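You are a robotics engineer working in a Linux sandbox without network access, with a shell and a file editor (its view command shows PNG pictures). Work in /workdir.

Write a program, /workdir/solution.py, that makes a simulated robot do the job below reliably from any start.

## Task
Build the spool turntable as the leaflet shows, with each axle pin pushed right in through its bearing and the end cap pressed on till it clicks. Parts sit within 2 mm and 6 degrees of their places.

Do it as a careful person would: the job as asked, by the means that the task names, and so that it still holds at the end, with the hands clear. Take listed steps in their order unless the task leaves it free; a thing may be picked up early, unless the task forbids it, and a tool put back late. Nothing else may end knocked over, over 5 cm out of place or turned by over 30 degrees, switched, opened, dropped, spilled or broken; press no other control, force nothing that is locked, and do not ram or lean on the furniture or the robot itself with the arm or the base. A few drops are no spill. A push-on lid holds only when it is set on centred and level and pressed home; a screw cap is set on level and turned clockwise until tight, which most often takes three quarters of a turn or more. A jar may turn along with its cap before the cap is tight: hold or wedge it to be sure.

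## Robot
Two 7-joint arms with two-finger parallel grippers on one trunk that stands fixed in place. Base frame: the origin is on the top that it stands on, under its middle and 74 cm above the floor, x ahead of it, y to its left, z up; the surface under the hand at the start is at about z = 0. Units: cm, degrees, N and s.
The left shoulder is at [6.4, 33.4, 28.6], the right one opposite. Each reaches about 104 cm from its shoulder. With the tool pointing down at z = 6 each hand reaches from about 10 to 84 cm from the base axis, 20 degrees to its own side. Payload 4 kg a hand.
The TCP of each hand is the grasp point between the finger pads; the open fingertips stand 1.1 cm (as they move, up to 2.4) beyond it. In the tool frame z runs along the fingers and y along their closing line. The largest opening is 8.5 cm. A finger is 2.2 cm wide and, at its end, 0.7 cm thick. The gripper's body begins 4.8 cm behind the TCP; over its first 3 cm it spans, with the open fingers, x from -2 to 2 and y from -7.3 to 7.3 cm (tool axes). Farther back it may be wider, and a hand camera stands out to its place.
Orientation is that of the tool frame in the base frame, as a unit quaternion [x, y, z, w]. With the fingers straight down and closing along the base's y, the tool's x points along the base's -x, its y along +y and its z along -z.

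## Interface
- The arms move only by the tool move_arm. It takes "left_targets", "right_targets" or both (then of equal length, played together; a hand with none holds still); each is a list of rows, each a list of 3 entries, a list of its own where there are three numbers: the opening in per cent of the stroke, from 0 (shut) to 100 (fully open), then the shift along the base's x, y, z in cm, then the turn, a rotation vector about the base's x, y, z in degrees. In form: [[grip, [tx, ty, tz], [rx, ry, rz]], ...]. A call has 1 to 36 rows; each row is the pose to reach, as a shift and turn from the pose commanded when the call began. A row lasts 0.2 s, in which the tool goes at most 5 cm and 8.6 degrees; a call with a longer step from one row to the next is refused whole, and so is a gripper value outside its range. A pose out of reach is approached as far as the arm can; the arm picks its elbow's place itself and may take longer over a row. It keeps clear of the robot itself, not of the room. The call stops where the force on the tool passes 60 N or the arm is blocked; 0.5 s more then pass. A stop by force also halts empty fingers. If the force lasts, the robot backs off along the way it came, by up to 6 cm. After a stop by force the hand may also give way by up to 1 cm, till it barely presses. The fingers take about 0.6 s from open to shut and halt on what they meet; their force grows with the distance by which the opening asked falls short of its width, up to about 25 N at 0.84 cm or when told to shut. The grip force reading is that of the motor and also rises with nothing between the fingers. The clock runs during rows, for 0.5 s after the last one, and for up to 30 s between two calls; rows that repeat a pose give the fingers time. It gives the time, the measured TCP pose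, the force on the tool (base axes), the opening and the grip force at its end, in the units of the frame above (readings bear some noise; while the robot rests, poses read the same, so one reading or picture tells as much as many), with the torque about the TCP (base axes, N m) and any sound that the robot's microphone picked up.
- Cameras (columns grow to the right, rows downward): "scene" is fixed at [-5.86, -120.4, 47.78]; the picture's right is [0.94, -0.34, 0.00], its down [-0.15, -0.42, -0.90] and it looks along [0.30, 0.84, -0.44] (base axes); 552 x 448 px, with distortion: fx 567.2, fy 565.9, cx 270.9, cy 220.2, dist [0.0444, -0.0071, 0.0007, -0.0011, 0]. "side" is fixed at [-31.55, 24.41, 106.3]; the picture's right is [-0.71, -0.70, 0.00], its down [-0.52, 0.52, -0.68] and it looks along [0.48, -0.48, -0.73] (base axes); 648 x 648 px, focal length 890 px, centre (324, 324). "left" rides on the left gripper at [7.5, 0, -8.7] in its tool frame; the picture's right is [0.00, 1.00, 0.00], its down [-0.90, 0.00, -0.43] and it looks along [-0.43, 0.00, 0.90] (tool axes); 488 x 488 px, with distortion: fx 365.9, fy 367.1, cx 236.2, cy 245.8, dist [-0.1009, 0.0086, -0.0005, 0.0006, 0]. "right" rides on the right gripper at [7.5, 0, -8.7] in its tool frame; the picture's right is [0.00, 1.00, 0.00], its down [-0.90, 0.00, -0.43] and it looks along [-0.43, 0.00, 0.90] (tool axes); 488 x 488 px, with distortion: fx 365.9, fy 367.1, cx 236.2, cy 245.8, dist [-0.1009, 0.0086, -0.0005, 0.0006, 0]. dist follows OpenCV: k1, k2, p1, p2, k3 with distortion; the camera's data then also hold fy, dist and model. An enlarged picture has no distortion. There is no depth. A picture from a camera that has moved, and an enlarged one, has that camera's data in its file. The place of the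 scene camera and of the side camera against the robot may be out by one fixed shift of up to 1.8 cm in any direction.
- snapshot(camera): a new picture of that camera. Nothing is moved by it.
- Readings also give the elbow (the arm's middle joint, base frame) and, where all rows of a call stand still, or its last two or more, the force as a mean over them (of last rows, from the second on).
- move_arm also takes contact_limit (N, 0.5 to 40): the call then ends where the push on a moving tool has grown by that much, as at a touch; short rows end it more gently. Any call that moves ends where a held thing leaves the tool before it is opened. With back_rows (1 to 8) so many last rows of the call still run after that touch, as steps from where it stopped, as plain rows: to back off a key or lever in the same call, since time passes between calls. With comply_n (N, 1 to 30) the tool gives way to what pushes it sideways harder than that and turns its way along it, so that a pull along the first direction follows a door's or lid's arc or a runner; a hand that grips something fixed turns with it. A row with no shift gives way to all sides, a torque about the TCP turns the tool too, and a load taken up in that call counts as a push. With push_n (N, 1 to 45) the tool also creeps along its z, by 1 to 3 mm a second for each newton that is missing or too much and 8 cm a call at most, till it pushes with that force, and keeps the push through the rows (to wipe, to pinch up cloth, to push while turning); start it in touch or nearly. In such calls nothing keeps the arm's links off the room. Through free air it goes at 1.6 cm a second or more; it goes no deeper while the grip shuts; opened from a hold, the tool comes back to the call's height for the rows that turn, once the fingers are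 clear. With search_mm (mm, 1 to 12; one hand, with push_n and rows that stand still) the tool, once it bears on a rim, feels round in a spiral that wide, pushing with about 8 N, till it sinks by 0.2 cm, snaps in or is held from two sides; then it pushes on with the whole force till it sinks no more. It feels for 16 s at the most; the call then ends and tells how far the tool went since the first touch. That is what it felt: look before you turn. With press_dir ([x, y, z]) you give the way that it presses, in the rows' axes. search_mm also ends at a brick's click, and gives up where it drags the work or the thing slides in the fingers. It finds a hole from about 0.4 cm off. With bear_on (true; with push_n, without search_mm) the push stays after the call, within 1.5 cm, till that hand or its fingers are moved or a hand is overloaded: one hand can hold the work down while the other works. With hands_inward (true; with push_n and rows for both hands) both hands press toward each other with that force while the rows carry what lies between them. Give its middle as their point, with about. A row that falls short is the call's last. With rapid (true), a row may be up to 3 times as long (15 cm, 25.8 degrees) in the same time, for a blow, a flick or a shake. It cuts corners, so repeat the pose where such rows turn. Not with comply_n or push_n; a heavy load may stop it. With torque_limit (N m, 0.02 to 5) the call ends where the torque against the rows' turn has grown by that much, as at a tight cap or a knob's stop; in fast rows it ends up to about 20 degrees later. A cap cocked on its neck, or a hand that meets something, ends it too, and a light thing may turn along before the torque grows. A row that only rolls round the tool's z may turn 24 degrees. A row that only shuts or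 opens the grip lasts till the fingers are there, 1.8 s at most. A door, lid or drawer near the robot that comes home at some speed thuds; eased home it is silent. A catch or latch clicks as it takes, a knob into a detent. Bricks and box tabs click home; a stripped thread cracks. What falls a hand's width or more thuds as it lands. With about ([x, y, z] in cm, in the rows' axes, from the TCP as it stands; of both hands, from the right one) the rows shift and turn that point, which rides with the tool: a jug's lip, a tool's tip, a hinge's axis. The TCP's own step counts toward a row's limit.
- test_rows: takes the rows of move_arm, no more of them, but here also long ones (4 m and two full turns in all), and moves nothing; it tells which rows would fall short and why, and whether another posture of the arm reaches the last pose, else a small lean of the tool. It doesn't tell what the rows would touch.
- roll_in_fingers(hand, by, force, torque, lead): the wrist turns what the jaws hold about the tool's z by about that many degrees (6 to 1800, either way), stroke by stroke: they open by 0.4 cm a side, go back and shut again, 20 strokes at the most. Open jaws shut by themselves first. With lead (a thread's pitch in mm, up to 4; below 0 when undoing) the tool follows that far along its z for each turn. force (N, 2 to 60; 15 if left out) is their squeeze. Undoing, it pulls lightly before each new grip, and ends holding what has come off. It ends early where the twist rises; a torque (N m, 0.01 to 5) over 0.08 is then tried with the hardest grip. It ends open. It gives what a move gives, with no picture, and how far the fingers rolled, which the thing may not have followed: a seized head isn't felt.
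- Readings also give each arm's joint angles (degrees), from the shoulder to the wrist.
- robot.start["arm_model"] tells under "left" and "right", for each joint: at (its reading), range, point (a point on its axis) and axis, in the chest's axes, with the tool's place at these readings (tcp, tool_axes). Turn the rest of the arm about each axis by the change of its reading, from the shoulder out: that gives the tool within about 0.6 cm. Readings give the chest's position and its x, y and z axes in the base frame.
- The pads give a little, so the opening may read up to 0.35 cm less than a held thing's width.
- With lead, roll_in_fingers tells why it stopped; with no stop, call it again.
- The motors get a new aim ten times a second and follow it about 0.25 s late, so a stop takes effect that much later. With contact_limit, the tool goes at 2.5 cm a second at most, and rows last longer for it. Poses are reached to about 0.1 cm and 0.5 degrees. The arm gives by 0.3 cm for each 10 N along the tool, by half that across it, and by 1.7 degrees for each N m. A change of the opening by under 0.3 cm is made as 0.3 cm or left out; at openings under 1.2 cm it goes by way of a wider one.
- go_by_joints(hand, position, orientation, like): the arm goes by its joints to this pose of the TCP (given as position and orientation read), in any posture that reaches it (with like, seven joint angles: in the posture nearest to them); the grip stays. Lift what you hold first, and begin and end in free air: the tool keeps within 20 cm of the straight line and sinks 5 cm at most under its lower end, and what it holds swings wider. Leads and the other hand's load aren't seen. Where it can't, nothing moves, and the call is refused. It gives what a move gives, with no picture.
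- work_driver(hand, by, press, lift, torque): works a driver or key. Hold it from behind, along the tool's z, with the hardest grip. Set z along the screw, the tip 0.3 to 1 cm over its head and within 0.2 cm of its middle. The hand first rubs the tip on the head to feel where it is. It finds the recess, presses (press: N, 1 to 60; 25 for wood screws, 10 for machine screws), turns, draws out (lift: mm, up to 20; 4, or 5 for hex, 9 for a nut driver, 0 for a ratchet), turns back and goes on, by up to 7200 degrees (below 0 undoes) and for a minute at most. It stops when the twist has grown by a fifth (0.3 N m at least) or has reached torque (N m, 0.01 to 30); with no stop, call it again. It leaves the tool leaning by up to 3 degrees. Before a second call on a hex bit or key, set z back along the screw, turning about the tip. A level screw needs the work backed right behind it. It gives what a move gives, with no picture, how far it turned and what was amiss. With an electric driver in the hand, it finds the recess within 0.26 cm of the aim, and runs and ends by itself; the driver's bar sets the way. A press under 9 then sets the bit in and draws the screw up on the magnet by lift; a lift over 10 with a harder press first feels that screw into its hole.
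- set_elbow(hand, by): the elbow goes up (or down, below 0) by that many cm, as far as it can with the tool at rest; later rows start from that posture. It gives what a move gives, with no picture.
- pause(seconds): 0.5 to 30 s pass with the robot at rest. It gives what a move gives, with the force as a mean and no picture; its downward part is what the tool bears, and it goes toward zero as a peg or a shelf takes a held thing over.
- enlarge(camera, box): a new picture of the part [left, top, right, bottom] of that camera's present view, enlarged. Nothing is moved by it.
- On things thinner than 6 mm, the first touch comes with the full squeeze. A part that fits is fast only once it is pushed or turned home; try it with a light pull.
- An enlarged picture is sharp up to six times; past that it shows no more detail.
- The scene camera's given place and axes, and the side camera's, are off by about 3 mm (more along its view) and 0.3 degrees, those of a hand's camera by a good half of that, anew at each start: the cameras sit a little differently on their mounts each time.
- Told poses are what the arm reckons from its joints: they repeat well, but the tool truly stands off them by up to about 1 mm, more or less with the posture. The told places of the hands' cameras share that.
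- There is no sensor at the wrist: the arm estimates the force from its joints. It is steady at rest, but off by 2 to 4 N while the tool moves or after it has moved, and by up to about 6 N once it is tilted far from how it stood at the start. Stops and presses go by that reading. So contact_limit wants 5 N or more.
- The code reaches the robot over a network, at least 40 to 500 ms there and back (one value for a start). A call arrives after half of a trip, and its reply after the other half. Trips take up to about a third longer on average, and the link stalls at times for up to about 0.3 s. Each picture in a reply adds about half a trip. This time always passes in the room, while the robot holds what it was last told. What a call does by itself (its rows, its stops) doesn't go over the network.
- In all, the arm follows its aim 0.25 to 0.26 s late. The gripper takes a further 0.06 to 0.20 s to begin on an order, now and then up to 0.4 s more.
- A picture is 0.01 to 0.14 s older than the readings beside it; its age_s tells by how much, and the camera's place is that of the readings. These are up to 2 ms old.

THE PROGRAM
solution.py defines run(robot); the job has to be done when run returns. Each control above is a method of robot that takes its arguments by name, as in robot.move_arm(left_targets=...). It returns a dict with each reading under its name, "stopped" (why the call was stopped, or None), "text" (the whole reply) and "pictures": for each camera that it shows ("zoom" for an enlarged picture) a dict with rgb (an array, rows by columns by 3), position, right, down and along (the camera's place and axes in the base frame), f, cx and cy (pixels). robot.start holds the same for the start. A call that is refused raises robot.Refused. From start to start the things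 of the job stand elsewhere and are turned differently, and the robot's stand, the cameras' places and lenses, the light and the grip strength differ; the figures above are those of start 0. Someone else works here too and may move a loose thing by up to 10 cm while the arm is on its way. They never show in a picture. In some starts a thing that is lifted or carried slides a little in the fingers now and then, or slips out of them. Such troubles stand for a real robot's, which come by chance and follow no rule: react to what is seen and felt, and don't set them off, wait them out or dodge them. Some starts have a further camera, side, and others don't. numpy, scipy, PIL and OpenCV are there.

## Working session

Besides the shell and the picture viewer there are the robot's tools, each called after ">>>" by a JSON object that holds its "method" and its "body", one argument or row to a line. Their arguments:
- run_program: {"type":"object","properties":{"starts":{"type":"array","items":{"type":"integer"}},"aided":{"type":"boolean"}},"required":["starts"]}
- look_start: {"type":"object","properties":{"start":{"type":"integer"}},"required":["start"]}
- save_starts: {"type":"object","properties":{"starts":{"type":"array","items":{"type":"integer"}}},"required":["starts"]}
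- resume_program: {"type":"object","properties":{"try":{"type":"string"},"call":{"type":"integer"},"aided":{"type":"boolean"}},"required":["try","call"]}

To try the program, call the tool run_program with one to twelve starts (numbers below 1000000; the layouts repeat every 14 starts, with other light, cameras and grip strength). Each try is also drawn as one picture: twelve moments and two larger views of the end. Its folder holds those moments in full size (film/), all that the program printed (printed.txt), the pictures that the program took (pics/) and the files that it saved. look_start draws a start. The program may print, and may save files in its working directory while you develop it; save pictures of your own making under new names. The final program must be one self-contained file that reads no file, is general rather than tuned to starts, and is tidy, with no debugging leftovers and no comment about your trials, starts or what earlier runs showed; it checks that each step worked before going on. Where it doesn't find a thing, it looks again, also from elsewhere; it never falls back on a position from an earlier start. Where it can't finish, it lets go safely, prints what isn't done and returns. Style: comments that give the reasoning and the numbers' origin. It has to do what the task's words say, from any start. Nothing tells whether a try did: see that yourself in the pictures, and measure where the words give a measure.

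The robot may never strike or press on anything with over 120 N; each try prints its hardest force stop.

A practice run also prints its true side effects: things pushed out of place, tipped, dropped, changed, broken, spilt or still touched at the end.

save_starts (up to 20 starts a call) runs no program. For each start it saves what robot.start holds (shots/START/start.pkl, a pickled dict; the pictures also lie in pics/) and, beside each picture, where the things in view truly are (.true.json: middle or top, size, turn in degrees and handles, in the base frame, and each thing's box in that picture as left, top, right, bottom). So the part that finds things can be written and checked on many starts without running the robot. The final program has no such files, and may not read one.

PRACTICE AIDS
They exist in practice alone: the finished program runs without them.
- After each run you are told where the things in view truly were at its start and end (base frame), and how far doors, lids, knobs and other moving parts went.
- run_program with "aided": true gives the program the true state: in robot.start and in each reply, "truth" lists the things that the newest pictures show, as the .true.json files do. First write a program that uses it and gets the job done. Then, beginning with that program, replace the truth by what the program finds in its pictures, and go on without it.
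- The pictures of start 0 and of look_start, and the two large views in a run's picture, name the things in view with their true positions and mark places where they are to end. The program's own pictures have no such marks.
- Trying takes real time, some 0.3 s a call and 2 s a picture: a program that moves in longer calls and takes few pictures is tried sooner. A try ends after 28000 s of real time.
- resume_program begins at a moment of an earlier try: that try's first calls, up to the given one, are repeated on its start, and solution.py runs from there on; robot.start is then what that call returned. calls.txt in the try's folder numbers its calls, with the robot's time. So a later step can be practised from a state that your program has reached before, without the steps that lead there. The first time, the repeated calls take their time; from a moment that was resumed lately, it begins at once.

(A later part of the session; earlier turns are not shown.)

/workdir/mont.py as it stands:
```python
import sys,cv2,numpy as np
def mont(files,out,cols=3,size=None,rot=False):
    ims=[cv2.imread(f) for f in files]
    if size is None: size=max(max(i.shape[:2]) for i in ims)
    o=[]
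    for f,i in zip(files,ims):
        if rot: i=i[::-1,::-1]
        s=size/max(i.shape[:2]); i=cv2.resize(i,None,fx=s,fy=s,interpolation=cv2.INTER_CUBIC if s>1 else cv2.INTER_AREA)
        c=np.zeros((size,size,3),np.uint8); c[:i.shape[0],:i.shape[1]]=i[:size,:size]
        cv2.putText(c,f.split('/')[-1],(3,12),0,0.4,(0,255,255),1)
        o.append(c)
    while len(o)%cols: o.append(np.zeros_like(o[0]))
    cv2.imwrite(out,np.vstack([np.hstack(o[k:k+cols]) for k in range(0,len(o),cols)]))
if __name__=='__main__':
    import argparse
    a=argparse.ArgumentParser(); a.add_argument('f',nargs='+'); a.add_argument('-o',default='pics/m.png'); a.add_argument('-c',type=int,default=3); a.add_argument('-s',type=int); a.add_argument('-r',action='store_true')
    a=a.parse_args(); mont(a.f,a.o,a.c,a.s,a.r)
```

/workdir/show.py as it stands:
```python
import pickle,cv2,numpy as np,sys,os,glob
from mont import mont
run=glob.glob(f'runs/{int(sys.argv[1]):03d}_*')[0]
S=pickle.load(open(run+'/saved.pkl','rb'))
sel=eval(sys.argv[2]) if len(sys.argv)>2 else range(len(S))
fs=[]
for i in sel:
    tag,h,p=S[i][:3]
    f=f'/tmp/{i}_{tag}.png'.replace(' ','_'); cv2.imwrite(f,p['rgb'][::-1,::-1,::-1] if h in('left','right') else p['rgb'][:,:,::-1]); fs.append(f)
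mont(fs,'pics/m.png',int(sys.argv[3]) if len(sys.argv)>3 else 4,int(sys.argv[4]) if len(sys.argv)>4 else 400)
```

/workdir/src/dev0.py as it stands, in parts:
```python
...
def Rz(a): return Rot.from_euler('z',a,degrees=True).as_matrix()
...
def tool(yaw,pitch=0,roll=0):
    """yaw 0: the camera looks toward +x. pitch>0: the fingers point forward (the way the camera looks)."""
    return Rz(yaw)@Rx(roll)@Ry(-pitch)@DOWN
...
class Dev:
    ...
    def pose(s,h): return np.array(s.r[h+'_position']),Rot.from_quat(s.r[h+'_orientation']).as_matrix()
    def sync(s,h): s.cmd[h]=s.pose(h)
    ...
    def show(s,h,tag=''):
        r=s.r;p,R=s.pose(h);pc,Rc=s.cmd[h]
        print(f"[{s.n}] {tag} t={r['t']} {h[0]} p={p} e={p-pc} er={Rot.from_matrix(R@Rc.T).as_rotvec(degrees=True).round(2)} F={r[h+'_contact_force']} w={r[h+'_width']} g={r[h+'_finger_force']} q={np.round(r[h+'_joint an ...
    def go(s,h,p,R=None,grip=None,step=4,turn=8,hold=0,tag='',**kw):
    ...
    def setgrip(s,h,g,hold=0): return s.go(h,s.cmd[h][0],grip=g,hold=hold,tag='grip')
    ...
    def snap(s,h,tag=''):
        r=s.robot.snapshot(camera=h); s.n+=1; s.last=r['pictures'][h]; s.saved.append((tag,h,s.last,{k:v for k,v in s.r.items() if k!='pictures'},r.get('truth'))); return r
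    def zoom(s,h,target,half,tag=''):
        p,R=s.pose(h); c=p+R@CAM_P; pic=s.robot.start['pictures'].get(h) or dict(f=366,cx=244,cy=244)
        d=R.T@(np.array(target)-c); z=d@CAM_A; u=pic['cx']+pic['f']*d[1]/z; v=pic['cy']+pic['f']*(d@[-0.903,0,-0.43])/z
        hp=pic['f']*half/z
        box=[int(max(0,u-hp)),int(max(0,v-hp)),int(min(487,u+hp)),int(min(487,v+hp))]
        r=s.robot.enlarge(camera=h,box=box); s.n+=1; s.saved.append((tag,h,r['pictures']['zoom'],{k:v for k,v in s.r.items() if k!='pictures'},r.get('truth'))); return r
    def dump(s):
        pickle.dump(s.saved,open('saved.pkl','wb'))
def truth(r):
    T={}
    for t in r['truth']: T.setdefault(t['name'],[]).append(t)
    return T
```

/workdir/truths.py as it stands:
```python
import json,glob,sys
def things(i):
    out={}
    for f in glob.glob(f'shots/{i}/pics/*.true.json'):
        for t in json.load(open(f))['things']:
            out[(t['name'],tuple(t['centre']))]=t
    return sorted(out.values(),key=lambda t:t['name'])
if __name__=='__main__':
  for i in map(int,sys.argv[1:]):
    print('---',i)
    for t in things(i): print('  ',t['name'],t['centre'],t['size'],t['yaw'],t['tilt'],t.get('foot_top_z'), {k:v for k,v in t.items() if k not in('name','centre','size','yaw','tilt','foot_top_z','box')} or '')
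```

View /workdir/pics/m.png

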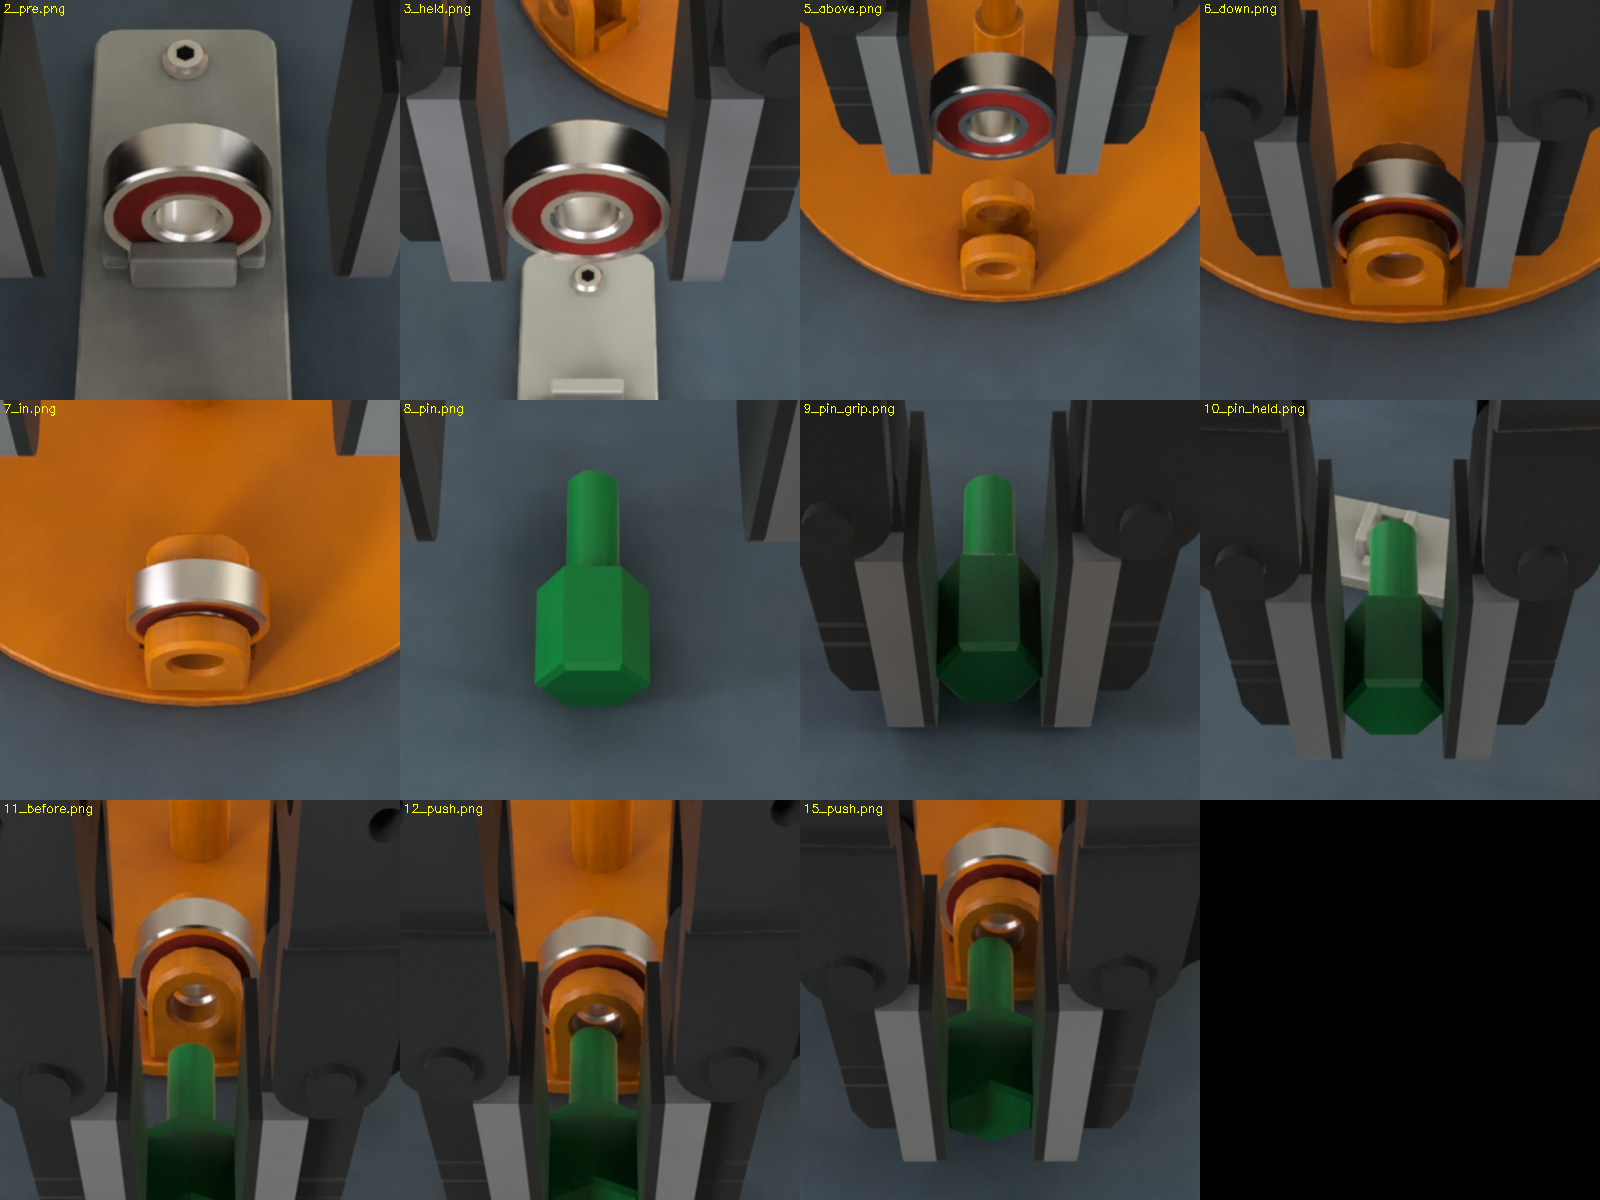

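```bash
cd /workdir; sed -i 's/pic=s.robot.start\[.pictures.\].get(h) or dict(f=366,cx=244,cy=244)/pic=s.robot.start.get("pictures",{}).get(h) or dict(f=366,cx=240,cy=245)/' src/dev0.py
cat >> src/dev0.py <<'E'
Z=np.array([0,0,1.])
def U(a): return np.array([np.cos(np.radians(a)),np.sin(np.radians(a)),0])
def pct(w): return w/8.5*100
def tr(d,near=None,rad=10,names=('turntable base','ball bearing','axle pin','platter','end cap')):
    T=truth(d.r)
    print('   T',' '.join(f"{n[:3]}{t['centre']},{t['yaw']:.0f},{t['tilt']}" for n in names for t in T.get(n,[]) if near is None or np.linalg.norm(np.array(t['centre'][:2])-near[:2])<rad))
    return T
E
cat > exp/e3.py <<'E'
def run(robot):
    d=Dev(robot); h='left'; d.grip[h]=0
    B=np.array([25.0,-21.32,0]); phi=157
    T=tr(d,B)
    p0=d.cmd[h][0]
    G=lambda r: p0+U(phi)*(r-6.6)+Z*0.27
    d.go(h,G(6.6),step=1,hold=3); d.zoom(h,B+U(phi)*6.5+Z*2,2,'before'); tr(d,B)
    for r in (5.9,5.5,5.1,4.7,4.3,3.9):
        d.go(h,G(r),step=0.1,hold=2); d.zoom(h,B+U(phi)*6+Z*2,2.5,'push'); tr(d,B)
    d.dump()
E
cat src/dev0.py exp/e3.py > solution.py
```

```text
(no output)
```

>>> {"method": "resume_program", "body": {
  "try": "004_start8",
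  "call": 28,
  "aided": true
}}

```text
start 8: the program ran to its end; ended at 51 s after 14 calls; force stops 0; side effects: tt pin0 is still touched; picture: runs/005_start8/film.png
truly, at the start (base frame, cm): turntable base middle [25.0, -21.3, 3.0], turned 7.0 degrees; ball bearing middle [28.9, 0.2, 1.5], turned 0.0 degrees; axle pin middle [20.7, -10.4, 0.7], turned -164.0 degrees; ball bearing middle [28.9, -3.8, 1.5], turned 0.0 degrees; axle pin middle [6.0, -11.1, 0.7], turned 165.0 degrees; ball bearing middle [28.9, -7.8, 1.5], turned 0.0 degrees; axle pin middle [17.1, -3.8, 0.7], turned 166.0 degrees; ball bearing middle [29.0, 3.6, 1.6], turned -90.0 degrees; platter middle [26.8, -42.8, 1.1], turned 174.0 degrees; end cap middle [16.3, -45.7, 0.8], turned 170.0 degrees; leaflet middle [49.4, -17.5, 13.3], turned -96.0 degrees
truly, at the end (base frame, cm): turntable base middle [25.1, -21.3, 3.0], turned 7.0 degrees; ball bearing middle [28.9, 0.2, 1.5], turned 0.0 degrees; axle pin middle [19.7, -19.0, 1.6], turned -114.0 degrees; ball bearing middle [28.9, -3.8, 1.5], turned 0.0 degrees; axle pin middle [6.0, -11.1, 0.7], turned 165.0 degrees; ball bearing middle [20.5, -19.4, 1.6], turned 68.0 degrees; axle pin middle [17.1, -3.8, 0.7], turned 166.0 degrees; ball bearing middle [29.0, 3.6, 1.6], turned -90.0 degrees; platter middle [26.8, -42.8, 1.1], turned 174.0 degrees; end cap middle [16.3, -45.7, 0.8], turned 170.0 degrees; leaflet middle [49.4, -17.5, 13.3], turned -96.0 degrees
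   T tur[25.0, -21.3, 3.0],7,0 bal[20.4, -19.3, 1.6],67,90 axl[17.2, -18.0, 1.3],-114,89
[1]  t=36.9 l p=[ 15.84 -17.45   3.82] e=[-0.04  0.02  0.04] er=[0. 0. 0.] F=[0.5, 0.8, -1.0] w=1.4 g=23.6 q=[57, 53, -38, 90, 39, 51, 93]  
   T tur[25.0, -21.3, 3.0],7,0 bal[20.4, -19.3, 1.6],67,90 axl[17.2, -17.9, 1.6],-114,89
[3]  t=39.6 l p=[ 16.52 -17.71   3.82] e=[-0.004  0.034  0.04 ] er=[0. 0. 0.] F=[-0.6, 0.4, -0.8] w=1.4 g=23.2 q=[57, 53, -38, 90, 39, 51, 94]  
   T tur[25.0, -21.3, 3.0],7,0 bal[20.4, -19.3, 1.6],67,90 axl[17.9, -18.2, 1.6],-114,89
[5]  t=41.8 l p=[ 16.9  -17.88   3.84] e=[0.007 0.02  0.06 ] er=[ 0.11 -0.02 -0.  ] F=[0.0, -0.5, -0.6] w=1.4 g=23.9 q=[56, 53, -38, 89, 39, 52, 94]  
   T tur[25.0, -21.3, 3.0],6,0 bal[20.4, -19.3, 1.6],66,90 axl[18.3, -18.4, 1.6],-114,89
[7]  t=44.1 l p=[ 17.22 -18.     3.85] e=[-0.041  0.056  0.07 ] er=[0. 0. 0.] F=[-0.5, -0.6, -0.5] w=1.4 g=24.1 q=[56, 54, -38, 89, 39, 52, 95]  
   T tur[25.0, -21.3, 3.0],6,0 bal[20.4, -19.3, 1.6],66,90 axl[18.6, -18.5, 1.6],-114,89
[9]  t=46.2 l p=[ 17.63 -18.23   3.79] e=[ 0.001 -0.018  0.01 ] er=[0. 0. 0.] F=[-1.2, 0.6, -0.2] w=1.4 g=23.3 q=[56, 54, -38, 88, 39, 52, 95]  
   T tur[25.0, -21.3, 3.0],6,0 bal[20.4, -19.3, 1.6],67,90 axl[19.0, -18.7, 1.6],-114,89
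[11]  t=48.4 l p=[ 17.96 -18.39   3.81] e=[-0.037 -0.021  0.03 ] er=[ 0.11 -0.02 -0.  ] F=[-0.9, 0.7, -1.0] w=1.4 g=23.9 q=[56, 54, -38, 87, 39, 53, 96]  
   T tur[25.0, -21.3, 3.0],7,0 bal[20.4, -19.4, 1.6],74,91 axl[19.3, -18.9, 1.6],-114,89
[13]  t=50.5 l p=[ 18.32 -18.54   3.81] e=[-0.045 -0.015  0.03 ] er=[0. 0. 0.] F=[-2.2, 1.2, -0.9] w=1.4 g=23.5 q=[55, 54, -38, 87, 39, 53, 96]  
   T tur[25.1, -21.3, 3.0],7,0 bal[20.5, -19.4, 1.6],68,90 axl[19.7, -19.0, 1.6],-114,89
```

```bash
cd /workdir; python3 show.py 5 "[0,2,4,6]"; cat > exp/e4.py <<'E'
def run(robot):
    d=Dev(robot); h='left'; d.grip[h]=0
    B=np.array([25.1,-21.32,0]); phi=157
    T=tr(d,B)
    p0=d.cmd[h][0]
    d.go(h,p0-U(phi)*0.3,step=0.1,hold=2); tr(d,B)
    d.setgrip(h,pct(3)); d.go(h,p0+Z*6); d.zoom(h,B+U(phi)*6+Z*2,3,'free'); tr(d,B)
    R=tool(phi-90); C=B+U(phi)*5.9
    d.go(h,C+Z*10,R,grip=pct(5.2),hold=2); d.zoom(h,B+U(phi)*5.5+Z*2,3,'side'); 
    d.go(h,C+Z*3.3,step=1,contact_limit=6); d.sync(h); d.zoom(h,B+U(phi)*5.5+Z*2,3.5,'down'); tr(d,B)
    for w in (4.2,3.8,3.4,0):
        d.setgrip(h,pct(w),hold=2); tr(d,B)
    d.zoom(h,B+U(phi)*5.5+Z*2,3,'squeezed')
    d.setgrip(h,pct(5)); d.go(h,C+Z*8); d.zoom(h,B+U(phi)*5.5+Z*2,3,'side'); tr(d,B)
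    d.dump()
E
cat src/dev0.py exp/e4.py > solution.py; tail -3 runs/005_start8/calls.txt
```

```text
40 48.5 s enlarge
41 50.5 s move_arm
42 50.6 s enlarge
```

View /workdir/pics/m.png

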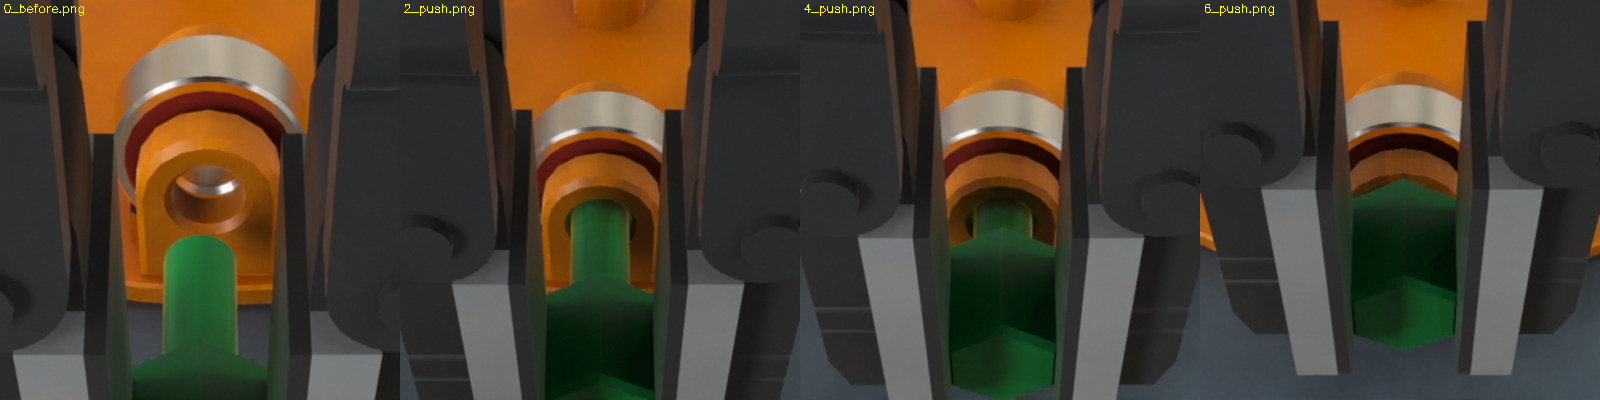

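>>> {"method": "resume_program", "body": {
  "try": "005_start8",
  "call": 42,
  "aided": true
}}

```text
start 8: the program ran to its end; ended at 70 s after 16 calls; force stops 0; side effects: none; picture: runs/006_start8/film.png
truly, at the start (base frame, cm): turntable base middle [25.0, -21.3, 3.0], turned 7.0 degrees; ball bearing middle [28.9, 0.2, 1.5], turned 0.0 degrees; axle pin middle [20.7, -10.4, 0.7], turned -164.0 degrees; ball bearing middle [28.9, -3.8, 1.5], turned 0.0 degrees; axle pin middle [6.0, -11.1, 0.7], turned 165.0 degrees; ball bearing middle [28.9, -7.8, 1.5], turned 0.0 degrees; axle pin middle [17.1, -3.8, 0.7], turned 166.0 degrees; ball bearing middle [29.0, 3.6, 1.6], turned -90.0 degrees; platter middle [26.8, -42.8, 1.1], turned 174.0 degrees; end cap middle [16.3, -45.7, 0.8], turned 170.0 degrees; leaflet middle [49.4, -17.5, 13.3], turned -96.0 degrees
truly, at the end (base frame, cm): turntable base middle [25.2, -21.4, 3.0], turned 7.0 degrees; ball bearing middle [28.9, 0.2, 1.5], turned 0.0 degrees; axle pin middle [19.8, -19.1, 1.6], turned -109.0 degrees; ball bearing middle [28.9, -3.8, 1.5], turned 0.0 degrees; axle pin middle [6.0, -11.1, 0.7], turned 165.0 degrees; ball bearing middle [20.6, -19.5, 1.6], turned 68.0 degrees; axle pin middle [17.1, -3.8, 0.7], turned 166.0 degrees; ball bearing middle [29.0, 3.6, 1.6], turned -90.0 degrees; platter middle [26.8, -42.8, 1.1], turned 174.0 degrees; end cap middle [16.3, -45.7, 0.8], turned 170.0 degrees; leaflet middle [49.4, -17.5, 13.3], turned -96.0 degrees
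   T tur[25.1, -21.3, 3.0],7,0 bal[20.5, -19.4, 1.6],68,90 axl[19.7, -19.0, 1.6],-114,89
[1]  t=52.3 l p=[ 18.63 -18.72   3.81] e=[ 0.024 -0.083 -0.01 ] er=[0. 0. 0.] F=[-1.8, 0.5, -1.8] w=1.4 g=23.6 q=[55, 54, -38, 86, 39, 53, 97]  
   T tur[25.4, -21.5, 3.0],7,0 bal[20.8, -19.5, 1.6],67,90 axl[20.0, -19.2, 1.6],-114,89
[2] grip t=53.5 l p=[ 18.63 -18.71   3.8 ] e=[ 0.024 -0.073 -0.02 ] er=[ 0.11 -0.02 -0.47] F=[-1.5, 0.6, -1.8] w=3.01 g=0.1 q=[55, 54, -38, 86, 39, 53, 97]  
[3]  t=54.6 l p=[ 18.37 -18.47   9.82] e=[0.04 0.05 0.  ] er=[ 0.    0.   -0.47] F=[-1.4, 0.2, -0.8] w=3.01 g=0.0 q=[54, 49, -41, 85, 36, 60, 100]  
   T tur[25.4, -21.5, 3.0],7,0 bal[20.8, -19.5, 1.6],67,90 axl[20.0, -19.2, 1.6],-110,92
[5]  t=58.2 l p=[ 19.72 -19.02   9.99] e=[ 0.051 -0.005 -0.01 ] er=[ 0.1   0.06 -0.16] F=[-1.7, 0.6, -1.0] w=5.21 g=0.0 q=[64, 44, -19, 83, 16, 55, 26]  
[7]  t=61.7 l p=[ 19.71 -19.     3.25] e=[ 0.041  0.015 -0.05 ] er=[ 0.1   0.06 -0.16] F=[-0.1, 0.1, -0.3] w=5.21 g=0.0 q=[66, 50, -16, 86, 17, 47, 25]  
   T tur[25.4, -21.5, 3.0],7,0 bal[20.8, -19.5, 1.6],67,90 axl[20.0, -19.2, 1.6],-110,92
[9] grip t=63.3 l p=[ 19.72 -19.02   3.29] e=[ 0.01 -0.02  0.04] er=[0. 0. 0.] F=[-0.1, 0.0, -0.5] w=4.2 g=0.0 q=[66, 50, -16, 86, 17, 47, 25]  
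   T tur[25.4, -21.5, 3.0],7,0 bal[20.8, -19.5, 1.6],67,90 axl[20.0, -19.2, 1.6],-110,92
[10] grip t=64.6 l p=[ 19.74 -19.03   3.3 ] e=[ 0.03 -0.03  0.05] er=[-0.03 -0.16 -0.  ] F=[0.9, -0.4, -0.4] w=3.85 g=0.8 q=[66, 50, -16, 86, 17, 47, 25]  
   T tur[25.2, -21.4, 3.0],7,0 bal[20.6, -19.5, 1.6],67,90 axl[19.9, -19.2, 1.6],-110,92
[11] grip t=66.1 l p=[ 19.77 -19.03   3.32] e=[ 0.06 -0.03  0.07] er=[-0.03 -0.16 -0.  ] F=[0.4, 0.0, -0.4] w=3.46 g=1.1 q=[66, 50, -16, 86, 17, 47, 25]  
   T tur[25.1, -21.4, 3.0],7,0 bal[20.5, -19.4, 1.6],67,90 axl[19.8, -19.1, 1.6],-113,90
[12] grip t=67.6 l p=[ 19.76 -19.01   3.33] e=[ 0.05 -0.01  0.08] er=[-0.03 -0.16 -0.  ] F=[-0.1, 0.9, -0.9] w=3.46 g=23.3 q=[66, 50, -16, 86, 17, 47, 25]  
   T tur[25.1, -21.3, 3.0],7,0 bal[20.5, -19.4, 1.6],67,90 axl[19.7, -19.1, 1.6],-113,90
[14] grip t=68.8 l p=[ 19.74 -19.03   3.33] e=[ 0.03 -0.03  0.08] er=[-0.03 -0.16 -0.  ] F=[-0.8, 0.3, -0.9] w=5.04 g=0.0 q=[66, 50, -16, 86, 17, 47, 25]  
[15]  t=69.9 l p=[ 19.67 -18.96   8.05] e=[0.001 0.055 0.05 ] er=[-0.03 -0.16 -0.  ] F=[-0.2, 1.1, -1.5] w=5.04 g=0.0 q=[65, 46, -18, 84, 16, 52, 26]  
   T tur[25.2, -21.4, 3.0],7,0 bal[20.6, -19.5, 1.6],68,90 axl[19.8, -19.1, 1.6],-109,92
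```

```bash
cd /workdir
cat > exp/e5.py <<'E'
def run(robot):
    d=Dev(robot); h='left'
    sc=robot.start['pictures']['scene']
    def zs(target,half,tag):
        v=np.array(target)-sc['position']; z=v@sc['along']; u=sc['cx']+sc['f']*(v@sc['right'])/z; w=sc['cy']+sc['f']*(v@sc['down'])/z; hp=sc['f']*half/z
        r=robot.enlarge(camera='scene',box=[int(max(0,u-hp)),int(max(0,w-hp)),int(min(551,u+hp)),int(min(447,w+hp))])
        d.saved.append((tag,'scene',r['pictures']['zoom'],{k:v for k,v in d.r.items() if k!='pictures'},None))
    P=np.array([28.,15,24])
    d.go(h,[33,5,32],tool(0)); d.go(h,P,tool(0),hold=2); zs(P+Z*12,17,'side')
    d.go(h,P,tool(90),hold=2); zs(P+Z*12,17,'front open')
    d.setgrip(h,pct(2.2),hold=2); zs(P+Z*5,10,'front 2.2')
    d.setgrip(h,100); d.go(h,[28,45,38],tool(90))
    h='right'
    for p,yaw,pitch in (([30,-58,38],0,-25),([25,-58,38],90,-15),([25,-58,38],150,-15),([33,-33,38],180,-10),([25,-5,38],200,-15),([25,-5,38],120,-15)):
        d.go(h,p,tool(yaw,pitch),hold=2); d.snap(h,'survey')
    d.dump()
E
cat src/dev0.py exp/e5.py > solution.py
```

```text
(no output)
```

>>> {"method": "run_program", "body": {
  "starts": [4]
}}

```text
start 4: the program ran to its end; ended at 29 s after 21 calls; force stops 0; side effects: none; picture: runs/007_start4/film.png
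truly, at the start (base frame, cm): turntable base middle [19.6, -27.1, 3.0], turned -78.0 degrees; ball bearing middle [28.9, -4.8, 1.5], turned 0.0 degrees; axle pin middle [8.4, -17.3, 0.7], turned -148.0 degrees; ball bearing middle [28.9, -8.8, 1.5], turned 0.0 degrees; axle pin middle [14.0, -8.9, 0.7], turned 156.0 degrees; ball bearing middle [28.9, -12.8, 1.5], turned 0.0 degrees; axle pin middle [23.9, 1.6, 0.7], turned -164.0 degrees; ball bearing middle [29.0, -1.4, 1.6], turned -90.0 degrees; platter middle [21.3, -48.4, 1.1], turned 4.0 degrees; end cap middle [9.4, -42.3, 0.8], turned 134.0 degrees; leaflet middle [48.6, -21.5, 13.3], turned -89.0 degrees; clogged hot end middle [20.9, 19.9, 1.5], turned -90.0 degrees; clamp nut middle [25.3, 35.6, 7.0], turned -90.0 degrees; leaflet middle [48.9, 37.0, 13.3], turned -90.0 degrees
truly, at the end (base frame, cm): turntable base middle [19.6, -27.1, 3.0], turned -78.0 degrees; ball bearing middle [28.9, -4.8, 1.5], turned 0.0 degrees; axle pin middle [8.4, -17.3, 0.7], turned -148.0 degrees; ball bearing middle [28.9, -8.8, 1.5], turned 0.0 degrees; axle pin middle [14.0, -8.9, 0.7], turned 156.0 degrees; ball bearing middle [28.9, -12.8, 1.5], turned 0.0 degrees; axle pin middle [23.9, 1.6, 0.7], turned -164.0 degrees; ball bearing middle [29.0, -1.4, 1.6], turned -90.0 degrees; platter middle [21.3, -48.4, 1.1], turned 4.0 degrees; end cap middle [9.4, -42.3, 0.8], turned 134.0 degrees; clamp nut middle [25.3, 35.6, 7.0], turned -90.0 degrees; fan shroud middle [22.8, 37.0, 5.0], turned -90.0 degrees; new hot end middle [20.9, 37.0, 4.4], turned -90.0 degrees; leaflet middle [48.9, 37.0, 13.3], turned -90.0 degrees; leaflet middle [48.6, -21.5, 13.3], turned -89.0 degrees; clogged hot end middle [20.9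, 19.9, 1.5], turned -90.0 degrees
[1]  t=1.2 l p=[32.92  5.01 31.95] e=[-0.08  0.01 -0.05] er=[-0.23 -0.11  0.  ] F=[-1.1, -0.3, -0.3] w=8.51 g=0.0 q=[40, 11, -8, 92, 2, 77, 132]  
[2]  t=3.0 l p=[27.93 15.02 23.98] e=[-0.07  0.02 -0.02] er=[0. 0. 0.] F=[-0.4, -0.6, 0.1] w=8.51 g=0.1 q=[33, 2, -6, 118, 0, 60, 141]  
[3]  t=6.5 l p=[27.95 15.01 24.01] e=[-0.05  0.01  0.01] er=[0. 0. 0.] F=[-1.1, -0.3, -0.4] w=8.51 g=0.1 q=[34, 2, -5, 118, 0, 60, 51]  
[4] grip t=8.2 l p=[27.95 15.01 24.  ] e=[-0.05  0.01  0.  ] er=[0. 0. 0.] F=[-1.1, -0.3, -0.4] w=2.16 g=0.2 q=[34, 2, -5, 118, 0, 60, 51]  
[5] grip t=9.7 l p=[27.94 15.01 23.99] e=[-0.06  0.01 -0.01] er=[0. 0. 0.] F=[-1.0, -0.3, -0.4] w=8.51 g=0.1 q=[34, 2, -5, 118, 0, 60, 51]  
[6]  t=12.2 l p=[27.96 45.01 37.99] e=[-0.04  0.01 -0.01] er=[-0.08  0.08  0.  ] F=[-1.1, 0.5, 0.1] w=8.51 g=0.0 q=[18, -13, 36, 102, 7, 88, 107]  
[7]  t=14.2 r p=[ 29.96 -57.97  38.04] e=[-0.04  0.03  0.04] er=[ 0.11 -0.04 -0.02] F=[1.4, 1.4, -2.9] w=8.51 g=0.2 q=[-6, 21, 44, 77, 4, 104, -130]  
[9]  t=17.7 r p=[ 24.99 -57.94  37.98] e=[-0.01  0.06 -0.02] er=[-0.11  0.02  0.16] F=[0.6, -2.0, 0.4] w=8.51 g=0.0 q=[2, -12, 35, 103, 20, 78, -60]  
[11]  t=20.4 r p=[ 25.03 -57.99  37.97] e=[ 0.03  0.01 -0.03] er=[ 0.23  0.07 -0.01] F=[2.3, -2.0, 0.0] w=8.51 g=0.0 q=[21, -25, 51, 105, 20, 76, -2]  
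[13]  t=22.9 r p=[ 32.97 -32.95  37.98] e=[-0.03  0.05 -0.02] er=[-0.12 -0.21  0.1 ] F=[-0.6, 0.3, 1.2] w=8.51 g=0.0 q=[32, -16, 22, 106, 8, 79, -11]  
[15]  t=25.6 r p=[24.97 -4.92 38.01] e=[-0.03  0.08  0.01] er=[ 0.05 -0.05 -0.01] F=[-0.3, -0.3, -0.3] w=8.51 g=0.1 q=[45, -4, -18, 99, 9, 74, -45]  
[17]  t=28.9 r p=[24.98 -4.94 38.02] e=[-0.02  0.06  0.02] er=[ 0.06 -0.14  0.27] F=[0.7, -0.5, 1.5] w=8.51 g=0.0 q=[50, 10, -20, 84, 15, 96, -130]
```

```bash
cd /workdir; python3 - <<'E'
import pickle,cv2,numpy as np
from scipy.spatial.transform import Rotation as Rot
S=pickle.load(open('runs/007_start4/saved.pkl','rb'))
def proj(p,X):
    v=np.atleast_2d(X)-p['position']; z=v@p['along']; x=v@p['right']/z; y=v@p['down']/z
    if 'dist' in p:
        k1,k2,p1,p2,k3=p['dist']; r2=x*x+y*y; k=1+k1*r2+k2*r2*r2; x,y=x*k+2*p1*x*y+p2*(r2+2*x*x),y*k+p1*(r2+2*y*y)+2*p2*x*y
    return np.c_[p['cx']+p['f']*x,p['cy']+p.get('fy',p['f'])*y],z
o=[]
for i in range(3):
    tag,h,p,r,_=S[i]; P=np.array(r['left_position'])
    # rectify onto vertical plane y=const through TCP; 20px/cm
    xs=np.arange(-12,12,0.05); zs=np.arange(29,-4,-0.05); X,Zz=np.meshgrid(xs,zs)
    uv,_=proj(p,np.c_[P[0]-X.ravel(),np.full(X.size,P[1]),P[2]+Zz.ravel()])
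    im=cv2.remap(p['rgb'][:,:,::-1].copy(),uv[:,0].reshape(X.shape).astype('f4'),uv[:,1].reshape(X.shape).astype('f4'),cv2.INTER_CUBIC)
    im=(255*(im/255.)**0.7).astype('u1')
    for k in range(-12,12,2): cv2.line(im,((k+12)*20,0),((k+12)*20,660),(0,200,255) if k==0 else (0,120,0),1); cv2.putText(im,str(k),((k+12)*20,10),0,0.35,(0,0,255))
    for k in range(-2,29,2): cv2.line(im,(0,(29-k)*20),(480,(29-k)*20),(0,200,255) if k==0 else (0,120,0),1); cv2.putText(im,str(k),(0,(29-k)*20),0,0.35,(0,0,255))
    o.append(im)
cv2.imwrite('pics/m2.png',np.hstack(o))
E
python3 show.py 7 "range(3,9)" 3 440
```

```text
(no output)
```

View /workdir/pics/m2.png

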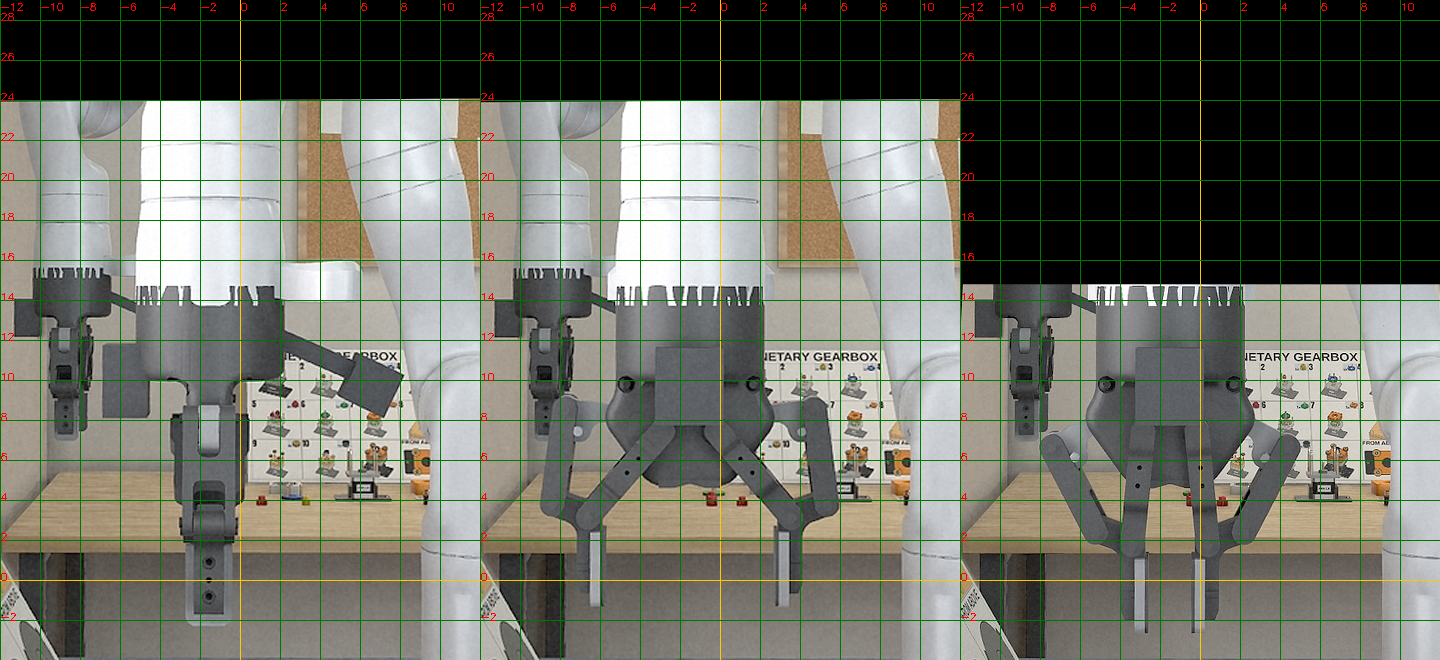

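View /workdir/pics/m.png

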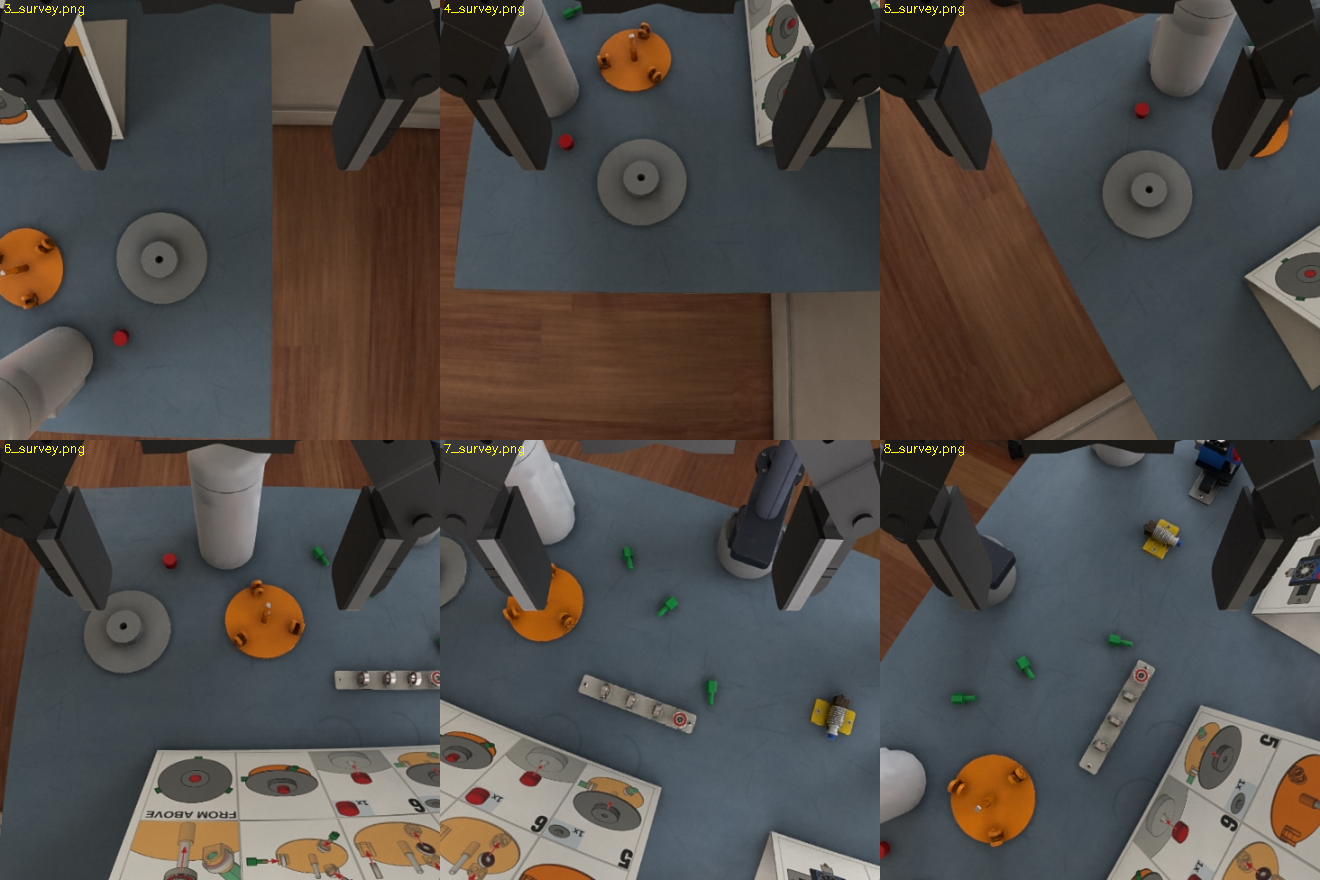

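```bash
cd /workdir; cat > exp/e6.py <<'E'
def run(robot):
    d=Dev(robot); h='left'
    B=np.array([25.2,-21.38,0]); T=tr(d,B)
    C=np.array([29.0,3.6,0]); R=tool(90)
    d.go(h,[22,-12,14]); d.go(h,C+Z*12,R,grip=pct(3.6)); d.zoom(h,C+Z*1.6,2.2,'flat'); d.go(h,C+Z*3.6,step=1,hold=2); d.setgrip(h,0); d.go(h,C+Z*11,step=1); d.zoom(h,C+Z*9,2.2,'held'); T=tr(d,C,2)
    d.go(h,B+Z*11,R,hold=3); d.go(h,B+Z*8.8,step=0.5,hold=2); d.zoom(h,B+Z*6.3,2.2,'over'); tr(d,B,2)
    d.go(h,B+Z*4.0,step=0.2,contact_limit=6,tag='down'); d.sync(h); tr(d,B,2)
    d.setgrip(h,pct(3)); d.go(h,B+Z*13); d.zoom(h,B+Z*3,3,'on'); tr(d,B,2)
    d.go(h,[28,25,35],tool(90))
    h='right'; P=np.array([26.8,-42.8,0]); R=tool(155,15); tz=R[:,2]
    d.go(h,[28,-48,32],tool(80)); d.go(h,P+Z*20,R); d.zoom(h,P+Z*1,8,'platter'); d.zoom(h,P+Z*2,3,'hub')
    G=Z*1.2-tz*2.1
    d.go(h,P+G+Z*4,grip=pct(7)); d.go(h,P+G,step=1,hold=2); d.setgrip(h,0); d.go(h,P+G+Z*9,step=1); d.snap(h,'held'); T=tr(d,P,2)
    off=np.array(T['platter'][0]['centre'])-d.pose(h)[0]; print(off)
    R2=tool(211,15); off=Rz(56)@off
    d.go(h,B+Z*10-off+[5,-8,0],R2); d.go(h,B+Z*10-off,R2,hold=3); d.go(h,B+Z*7.6-off,step=0.5,hold=3); tr(d,B,2)
    d.go(h,B+Z*3.0-off,step=0.2,contact_limit=6,tag='down'); d.sync(h); tr(d,B,2)
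    d.setgrip(h,pct(7)); d.go(h,B+Z*16-off); d.zoom(h,B+Z*4,8,'on'); d.zoom(h,B+Z*5,3,'on'); tr(d,B,7)
    K=np.array([16.3,-45.7,0]); R=tool(129,22); tz=R[:,2]; G=Z*0.6-tz*2.3
    d.go(h,[30,-35,18],tool(170,20)); d.go(h,K+G+Z*7,R,grip=pct(3.6)); d.zoom(h,K+Z*.7,2,'cap'); d.go(h,K+G,step=1,hold=2); d.setgrip(h,0); d.go(h,K+G+Z*9,step=1); d.zoom(h,K+Z*9.7,2,'held'); T=tr(d,K,2)
    off=np.array(T['end cap'][0]['centre'])-d.pose(h)[0]; print(off); off=Rz(82)@off; R2=tool(211,22)
    T=truth(d.r); B=np.array(T['turntable base'][0]['centre'][:2]+[0])
    d.go(h,[28,-35,13],tool(170,22)); d.go(h,B+Z*10-off,R2,hold=3); d.go(h,B+Z*7.3-off,step=0.5,hold=3); d.zoom(h,B+Z*6.3,2.5,'over'); tr(d,B,2)
    for z in (6.6,6.4,6.2,6.0,5.8,5.6,5.4,5.2):
        d.go(h,B+Z*z-off,step=0.1,hold=2); tr(d,B,2)
    d.zoom(h,B+Z*6,2.5,'pressed')
    d.dump()
E
cat src/dev0.py exp/e6.py > solution.py; tail -1 runs/006_start8/calls.txt
```

```text
58 70.0 s enlarge
```

>>> {"method": "resume_program", "body": {
  "try": "006_start8",
  "call": 58,
  "aided": true
}}

```text
start 8: the program ran to its end; ended at 155 s after 52 calls; force stops 0; side effects: none; picture: runs/008_start8/film.png
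truly, at the start (base frame, cm): turntable base middle [25.0, -21.3, 3.0], turned 7.0 degrees; ball bearing middle [28.9, 0.2, 1.5], turned 0.0 degrees; axle pin middle [20.7, -10.4, 0.7], turned -164.0 degrees; ball bearing middle [28.9, -3.8, 1.5], turned 0.0 degrees; axle pin middle [6.0, -11.1, 0.7], turned 165.0 degrees; ball bearing middle [28.9, -7.8, 1.5], turned 0.0 degrees; axle pin middle [17.1, -3.8, 0.7], turned 166.0 degrees; ball bearing middle [29.0, 3.6, 1.6], turned -90.0 degrees; platter middle [26.8, -42.8, 1.1], turned 174.0 degrees; end cap middle [16.3, -45.7, 0.8], turned 170.0 degrees; leaflet middle [49.4, -17.5, 13.3], turned -96.0 degrees
truly, at the end (base frame, cm): turntable base middle [25.3, -21.5, 3.0], turned 7.0 degrees; ball bearing middle [28.9, 0.2, 1.5], turned 0.0 degrees; axle pin middle [19.9, -19.2, 1.6], turned -109.0 degrees; ball bearing middle [28.9, -3.8, 1.5], turned 0.0 degrees; axle pin middle [6.0, -11.1, 0.7], turned 165.0 degrees; ball bearing middle [20.6, -19.5, 1.6], turned 67.0 degrees; axle pin middle [17.1, -3.8, 0.7], turned 166.0 degrees; ball bearing middle [25.3, -21.5, 3.2], turned -90.0 degrees; platter middle [26.7, -42.8, 1.1], turned 175.0 degrees; end cap middle [10.3, -42.2, 0.8], turned 170.0 degrees; leaflet middle [49.4, -17.5, 13.3], turned -96.0 degrees
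8] e=[0.068 0.04  0.047] er=[-0.27  0.23  0.13] F=[-0.1, 1.2, 0.3] w=0.0 g=19.2 q=[-30, 38, 28, 137, -27, 33, 31]  
[38]  t=134.1 r p=[ 16.92 -46.43  11.82] e=[ 0.078 -0.06   0.087] er=[-0.07 -0.14  0.1 ] F=[0.2, 0.3, -0.7] w=0.0 g=19.5 q=[-20, 22, 40, 134, -14, 52, 20]  
   T 
[ -6.62   4.23 -11.02]
[40]  t=136.4 r p=[ 28.08 -35.    13.07] e=[0.08 0.   0.07] er=[-0.07 -0.12  0.07] F=[-0.7, -0.4, 0.6] w=0.0 g=19.4 q=[11, 23, 23, 124, -9, 58, 9]  
[41]  t=138.8 r p=[ 30.47 -15.56  21.07] e=[ 0.06  -0.027  0.05 ] er=[ 0.04 -0.35 -0.27] F=[-1.8, 1.0, -0.1] w=0.0 g=19.6 q=[40, 22, 8, 103, -3, 77, 0]  
[42]  t=141.3 r p=[ 30.46 -15.55  18.31] e=[ 0.05  -0.017 -0.01 ] er=[-0.1  -0.27 -0.25] F=[-1.5, 0.2, 1.1] w=0.0 g=19.5 q=[40, 24, 7, 105, -4, 73, 0]  
   T tur[25.3, -21.5, 3.0],7,0 bal[25.3, -21.5, 3.2],-90,0
[44]  t=144.2 r p=[ 30.5  -15.53  17.67] e=[0.09  0.003 0.05 ] er=[-0.1  -0.27 -0.25] F=[0.1, 0.3, 0.6] w=0.0 g=20.0 q=[39, 25, 7, 106, -4, 72, 0]  
   T tur[25.3, -21.5, 3.0],7,0 bal[25.3, -21.5, 3.2],-90,0
[45]  t=145.6 r p=[ 30.52 -15.53  17.47] e=[0.11  0.003 0.05 ] er=[-0.1  -0.27 -0.25] F=[-0.5, 1.0, 0.7] w=0.0 g=19.8 q=[39, 25, 7, 106, -4, 71, 0]  
   T tur[25.3, -21.5, 3.0],7,0 bal[25.3, -21.5, 3.2],-90,0
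[46]  t=147.3 r p=[ 30.53 -15.55  17.27] e=[ 0.12  -0.017  0.05 ] er=[-0.1  -0.27 -0.25] F=[-0.1, 1.7, 0.7] w=0.0 g=19.2 q=[39, 25, 7, 106, -4, 71, 0]  
   T tur[25.3, -21.5, 3.0],7,0 bal[25.3, -21.5, 3.2],-90,0
[47]  t=148.7 r p=[ 30.51 -15.52  17.07] e=[0.1   0.013 0.05 ] er=[-0.1  -0.27 -0.25] F=[-0.8, 0.8, 0.3] w=0.0 g=19.2 q=[39, 25, 7, 106, -4, 70, 0]  
   T tur[25.3, -21.5, 3.0],7,0 bal[25.3, -21.5, 3.2],-90,0
[48]  t=150.3 r p=[ 30.54 -15.5   16.87] e=[0.13  0.033 0.05 ] er=[ 0.04 -0.35 -0.27] F=[-0.9, 1.0, 0.5] w=0.0 g=19.5 q=[39, 26, 7, 106, -4, 70, 0]  
   T tur[25.3, -21.5, 3.0],7,0 bal[25.3, -21.5, 3.2],-90,0
[49]  t=151.9 r p=[ 30.52 -15.57  16.71] e=[ 0.11  -0.037  0.09 ] er=[ 0.04 -0.35 -0.27] F=[-1.0, 1.1, 0.6] w=0.0 g=19.3 q=[39, 26, 7, 107, -4, 70, 0]  
   T tur[25.3, -21.5, 3.0],7,0 bal[25.3, -21.5, 3.2],-90,0
[50]  t=153.4 r p=[ 30.49 -15.57  16.48] e=[ 0.08  -0.037  0.06 ] er=[-0.1  -0.27 -0.25] F=[-0.7, 1.1, 1.2] w=0.0 g=19.6 q=[39, 26, 7, 107, -4, 69, 0]  
   T tur[25.3, -21.5, 3.0],7,0 bal[25.3, -21.5, 3.2],-90,0
[51]  t=155.0 r p=[ 30.47 -15.56  16.28] e=[ 0.06  -0.027  0.06 ] er=[-0.1  -0.27 -0.25] F=[-0.6, 1.3, 0.9] w=0.0 g=19.0 q=[39, 26, 7, 107, -4, 69, 0]  
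   T tur[25.3, -21.5, 3.0],7,0 bal[25.3, -21.5, 3.2],-90,0
```

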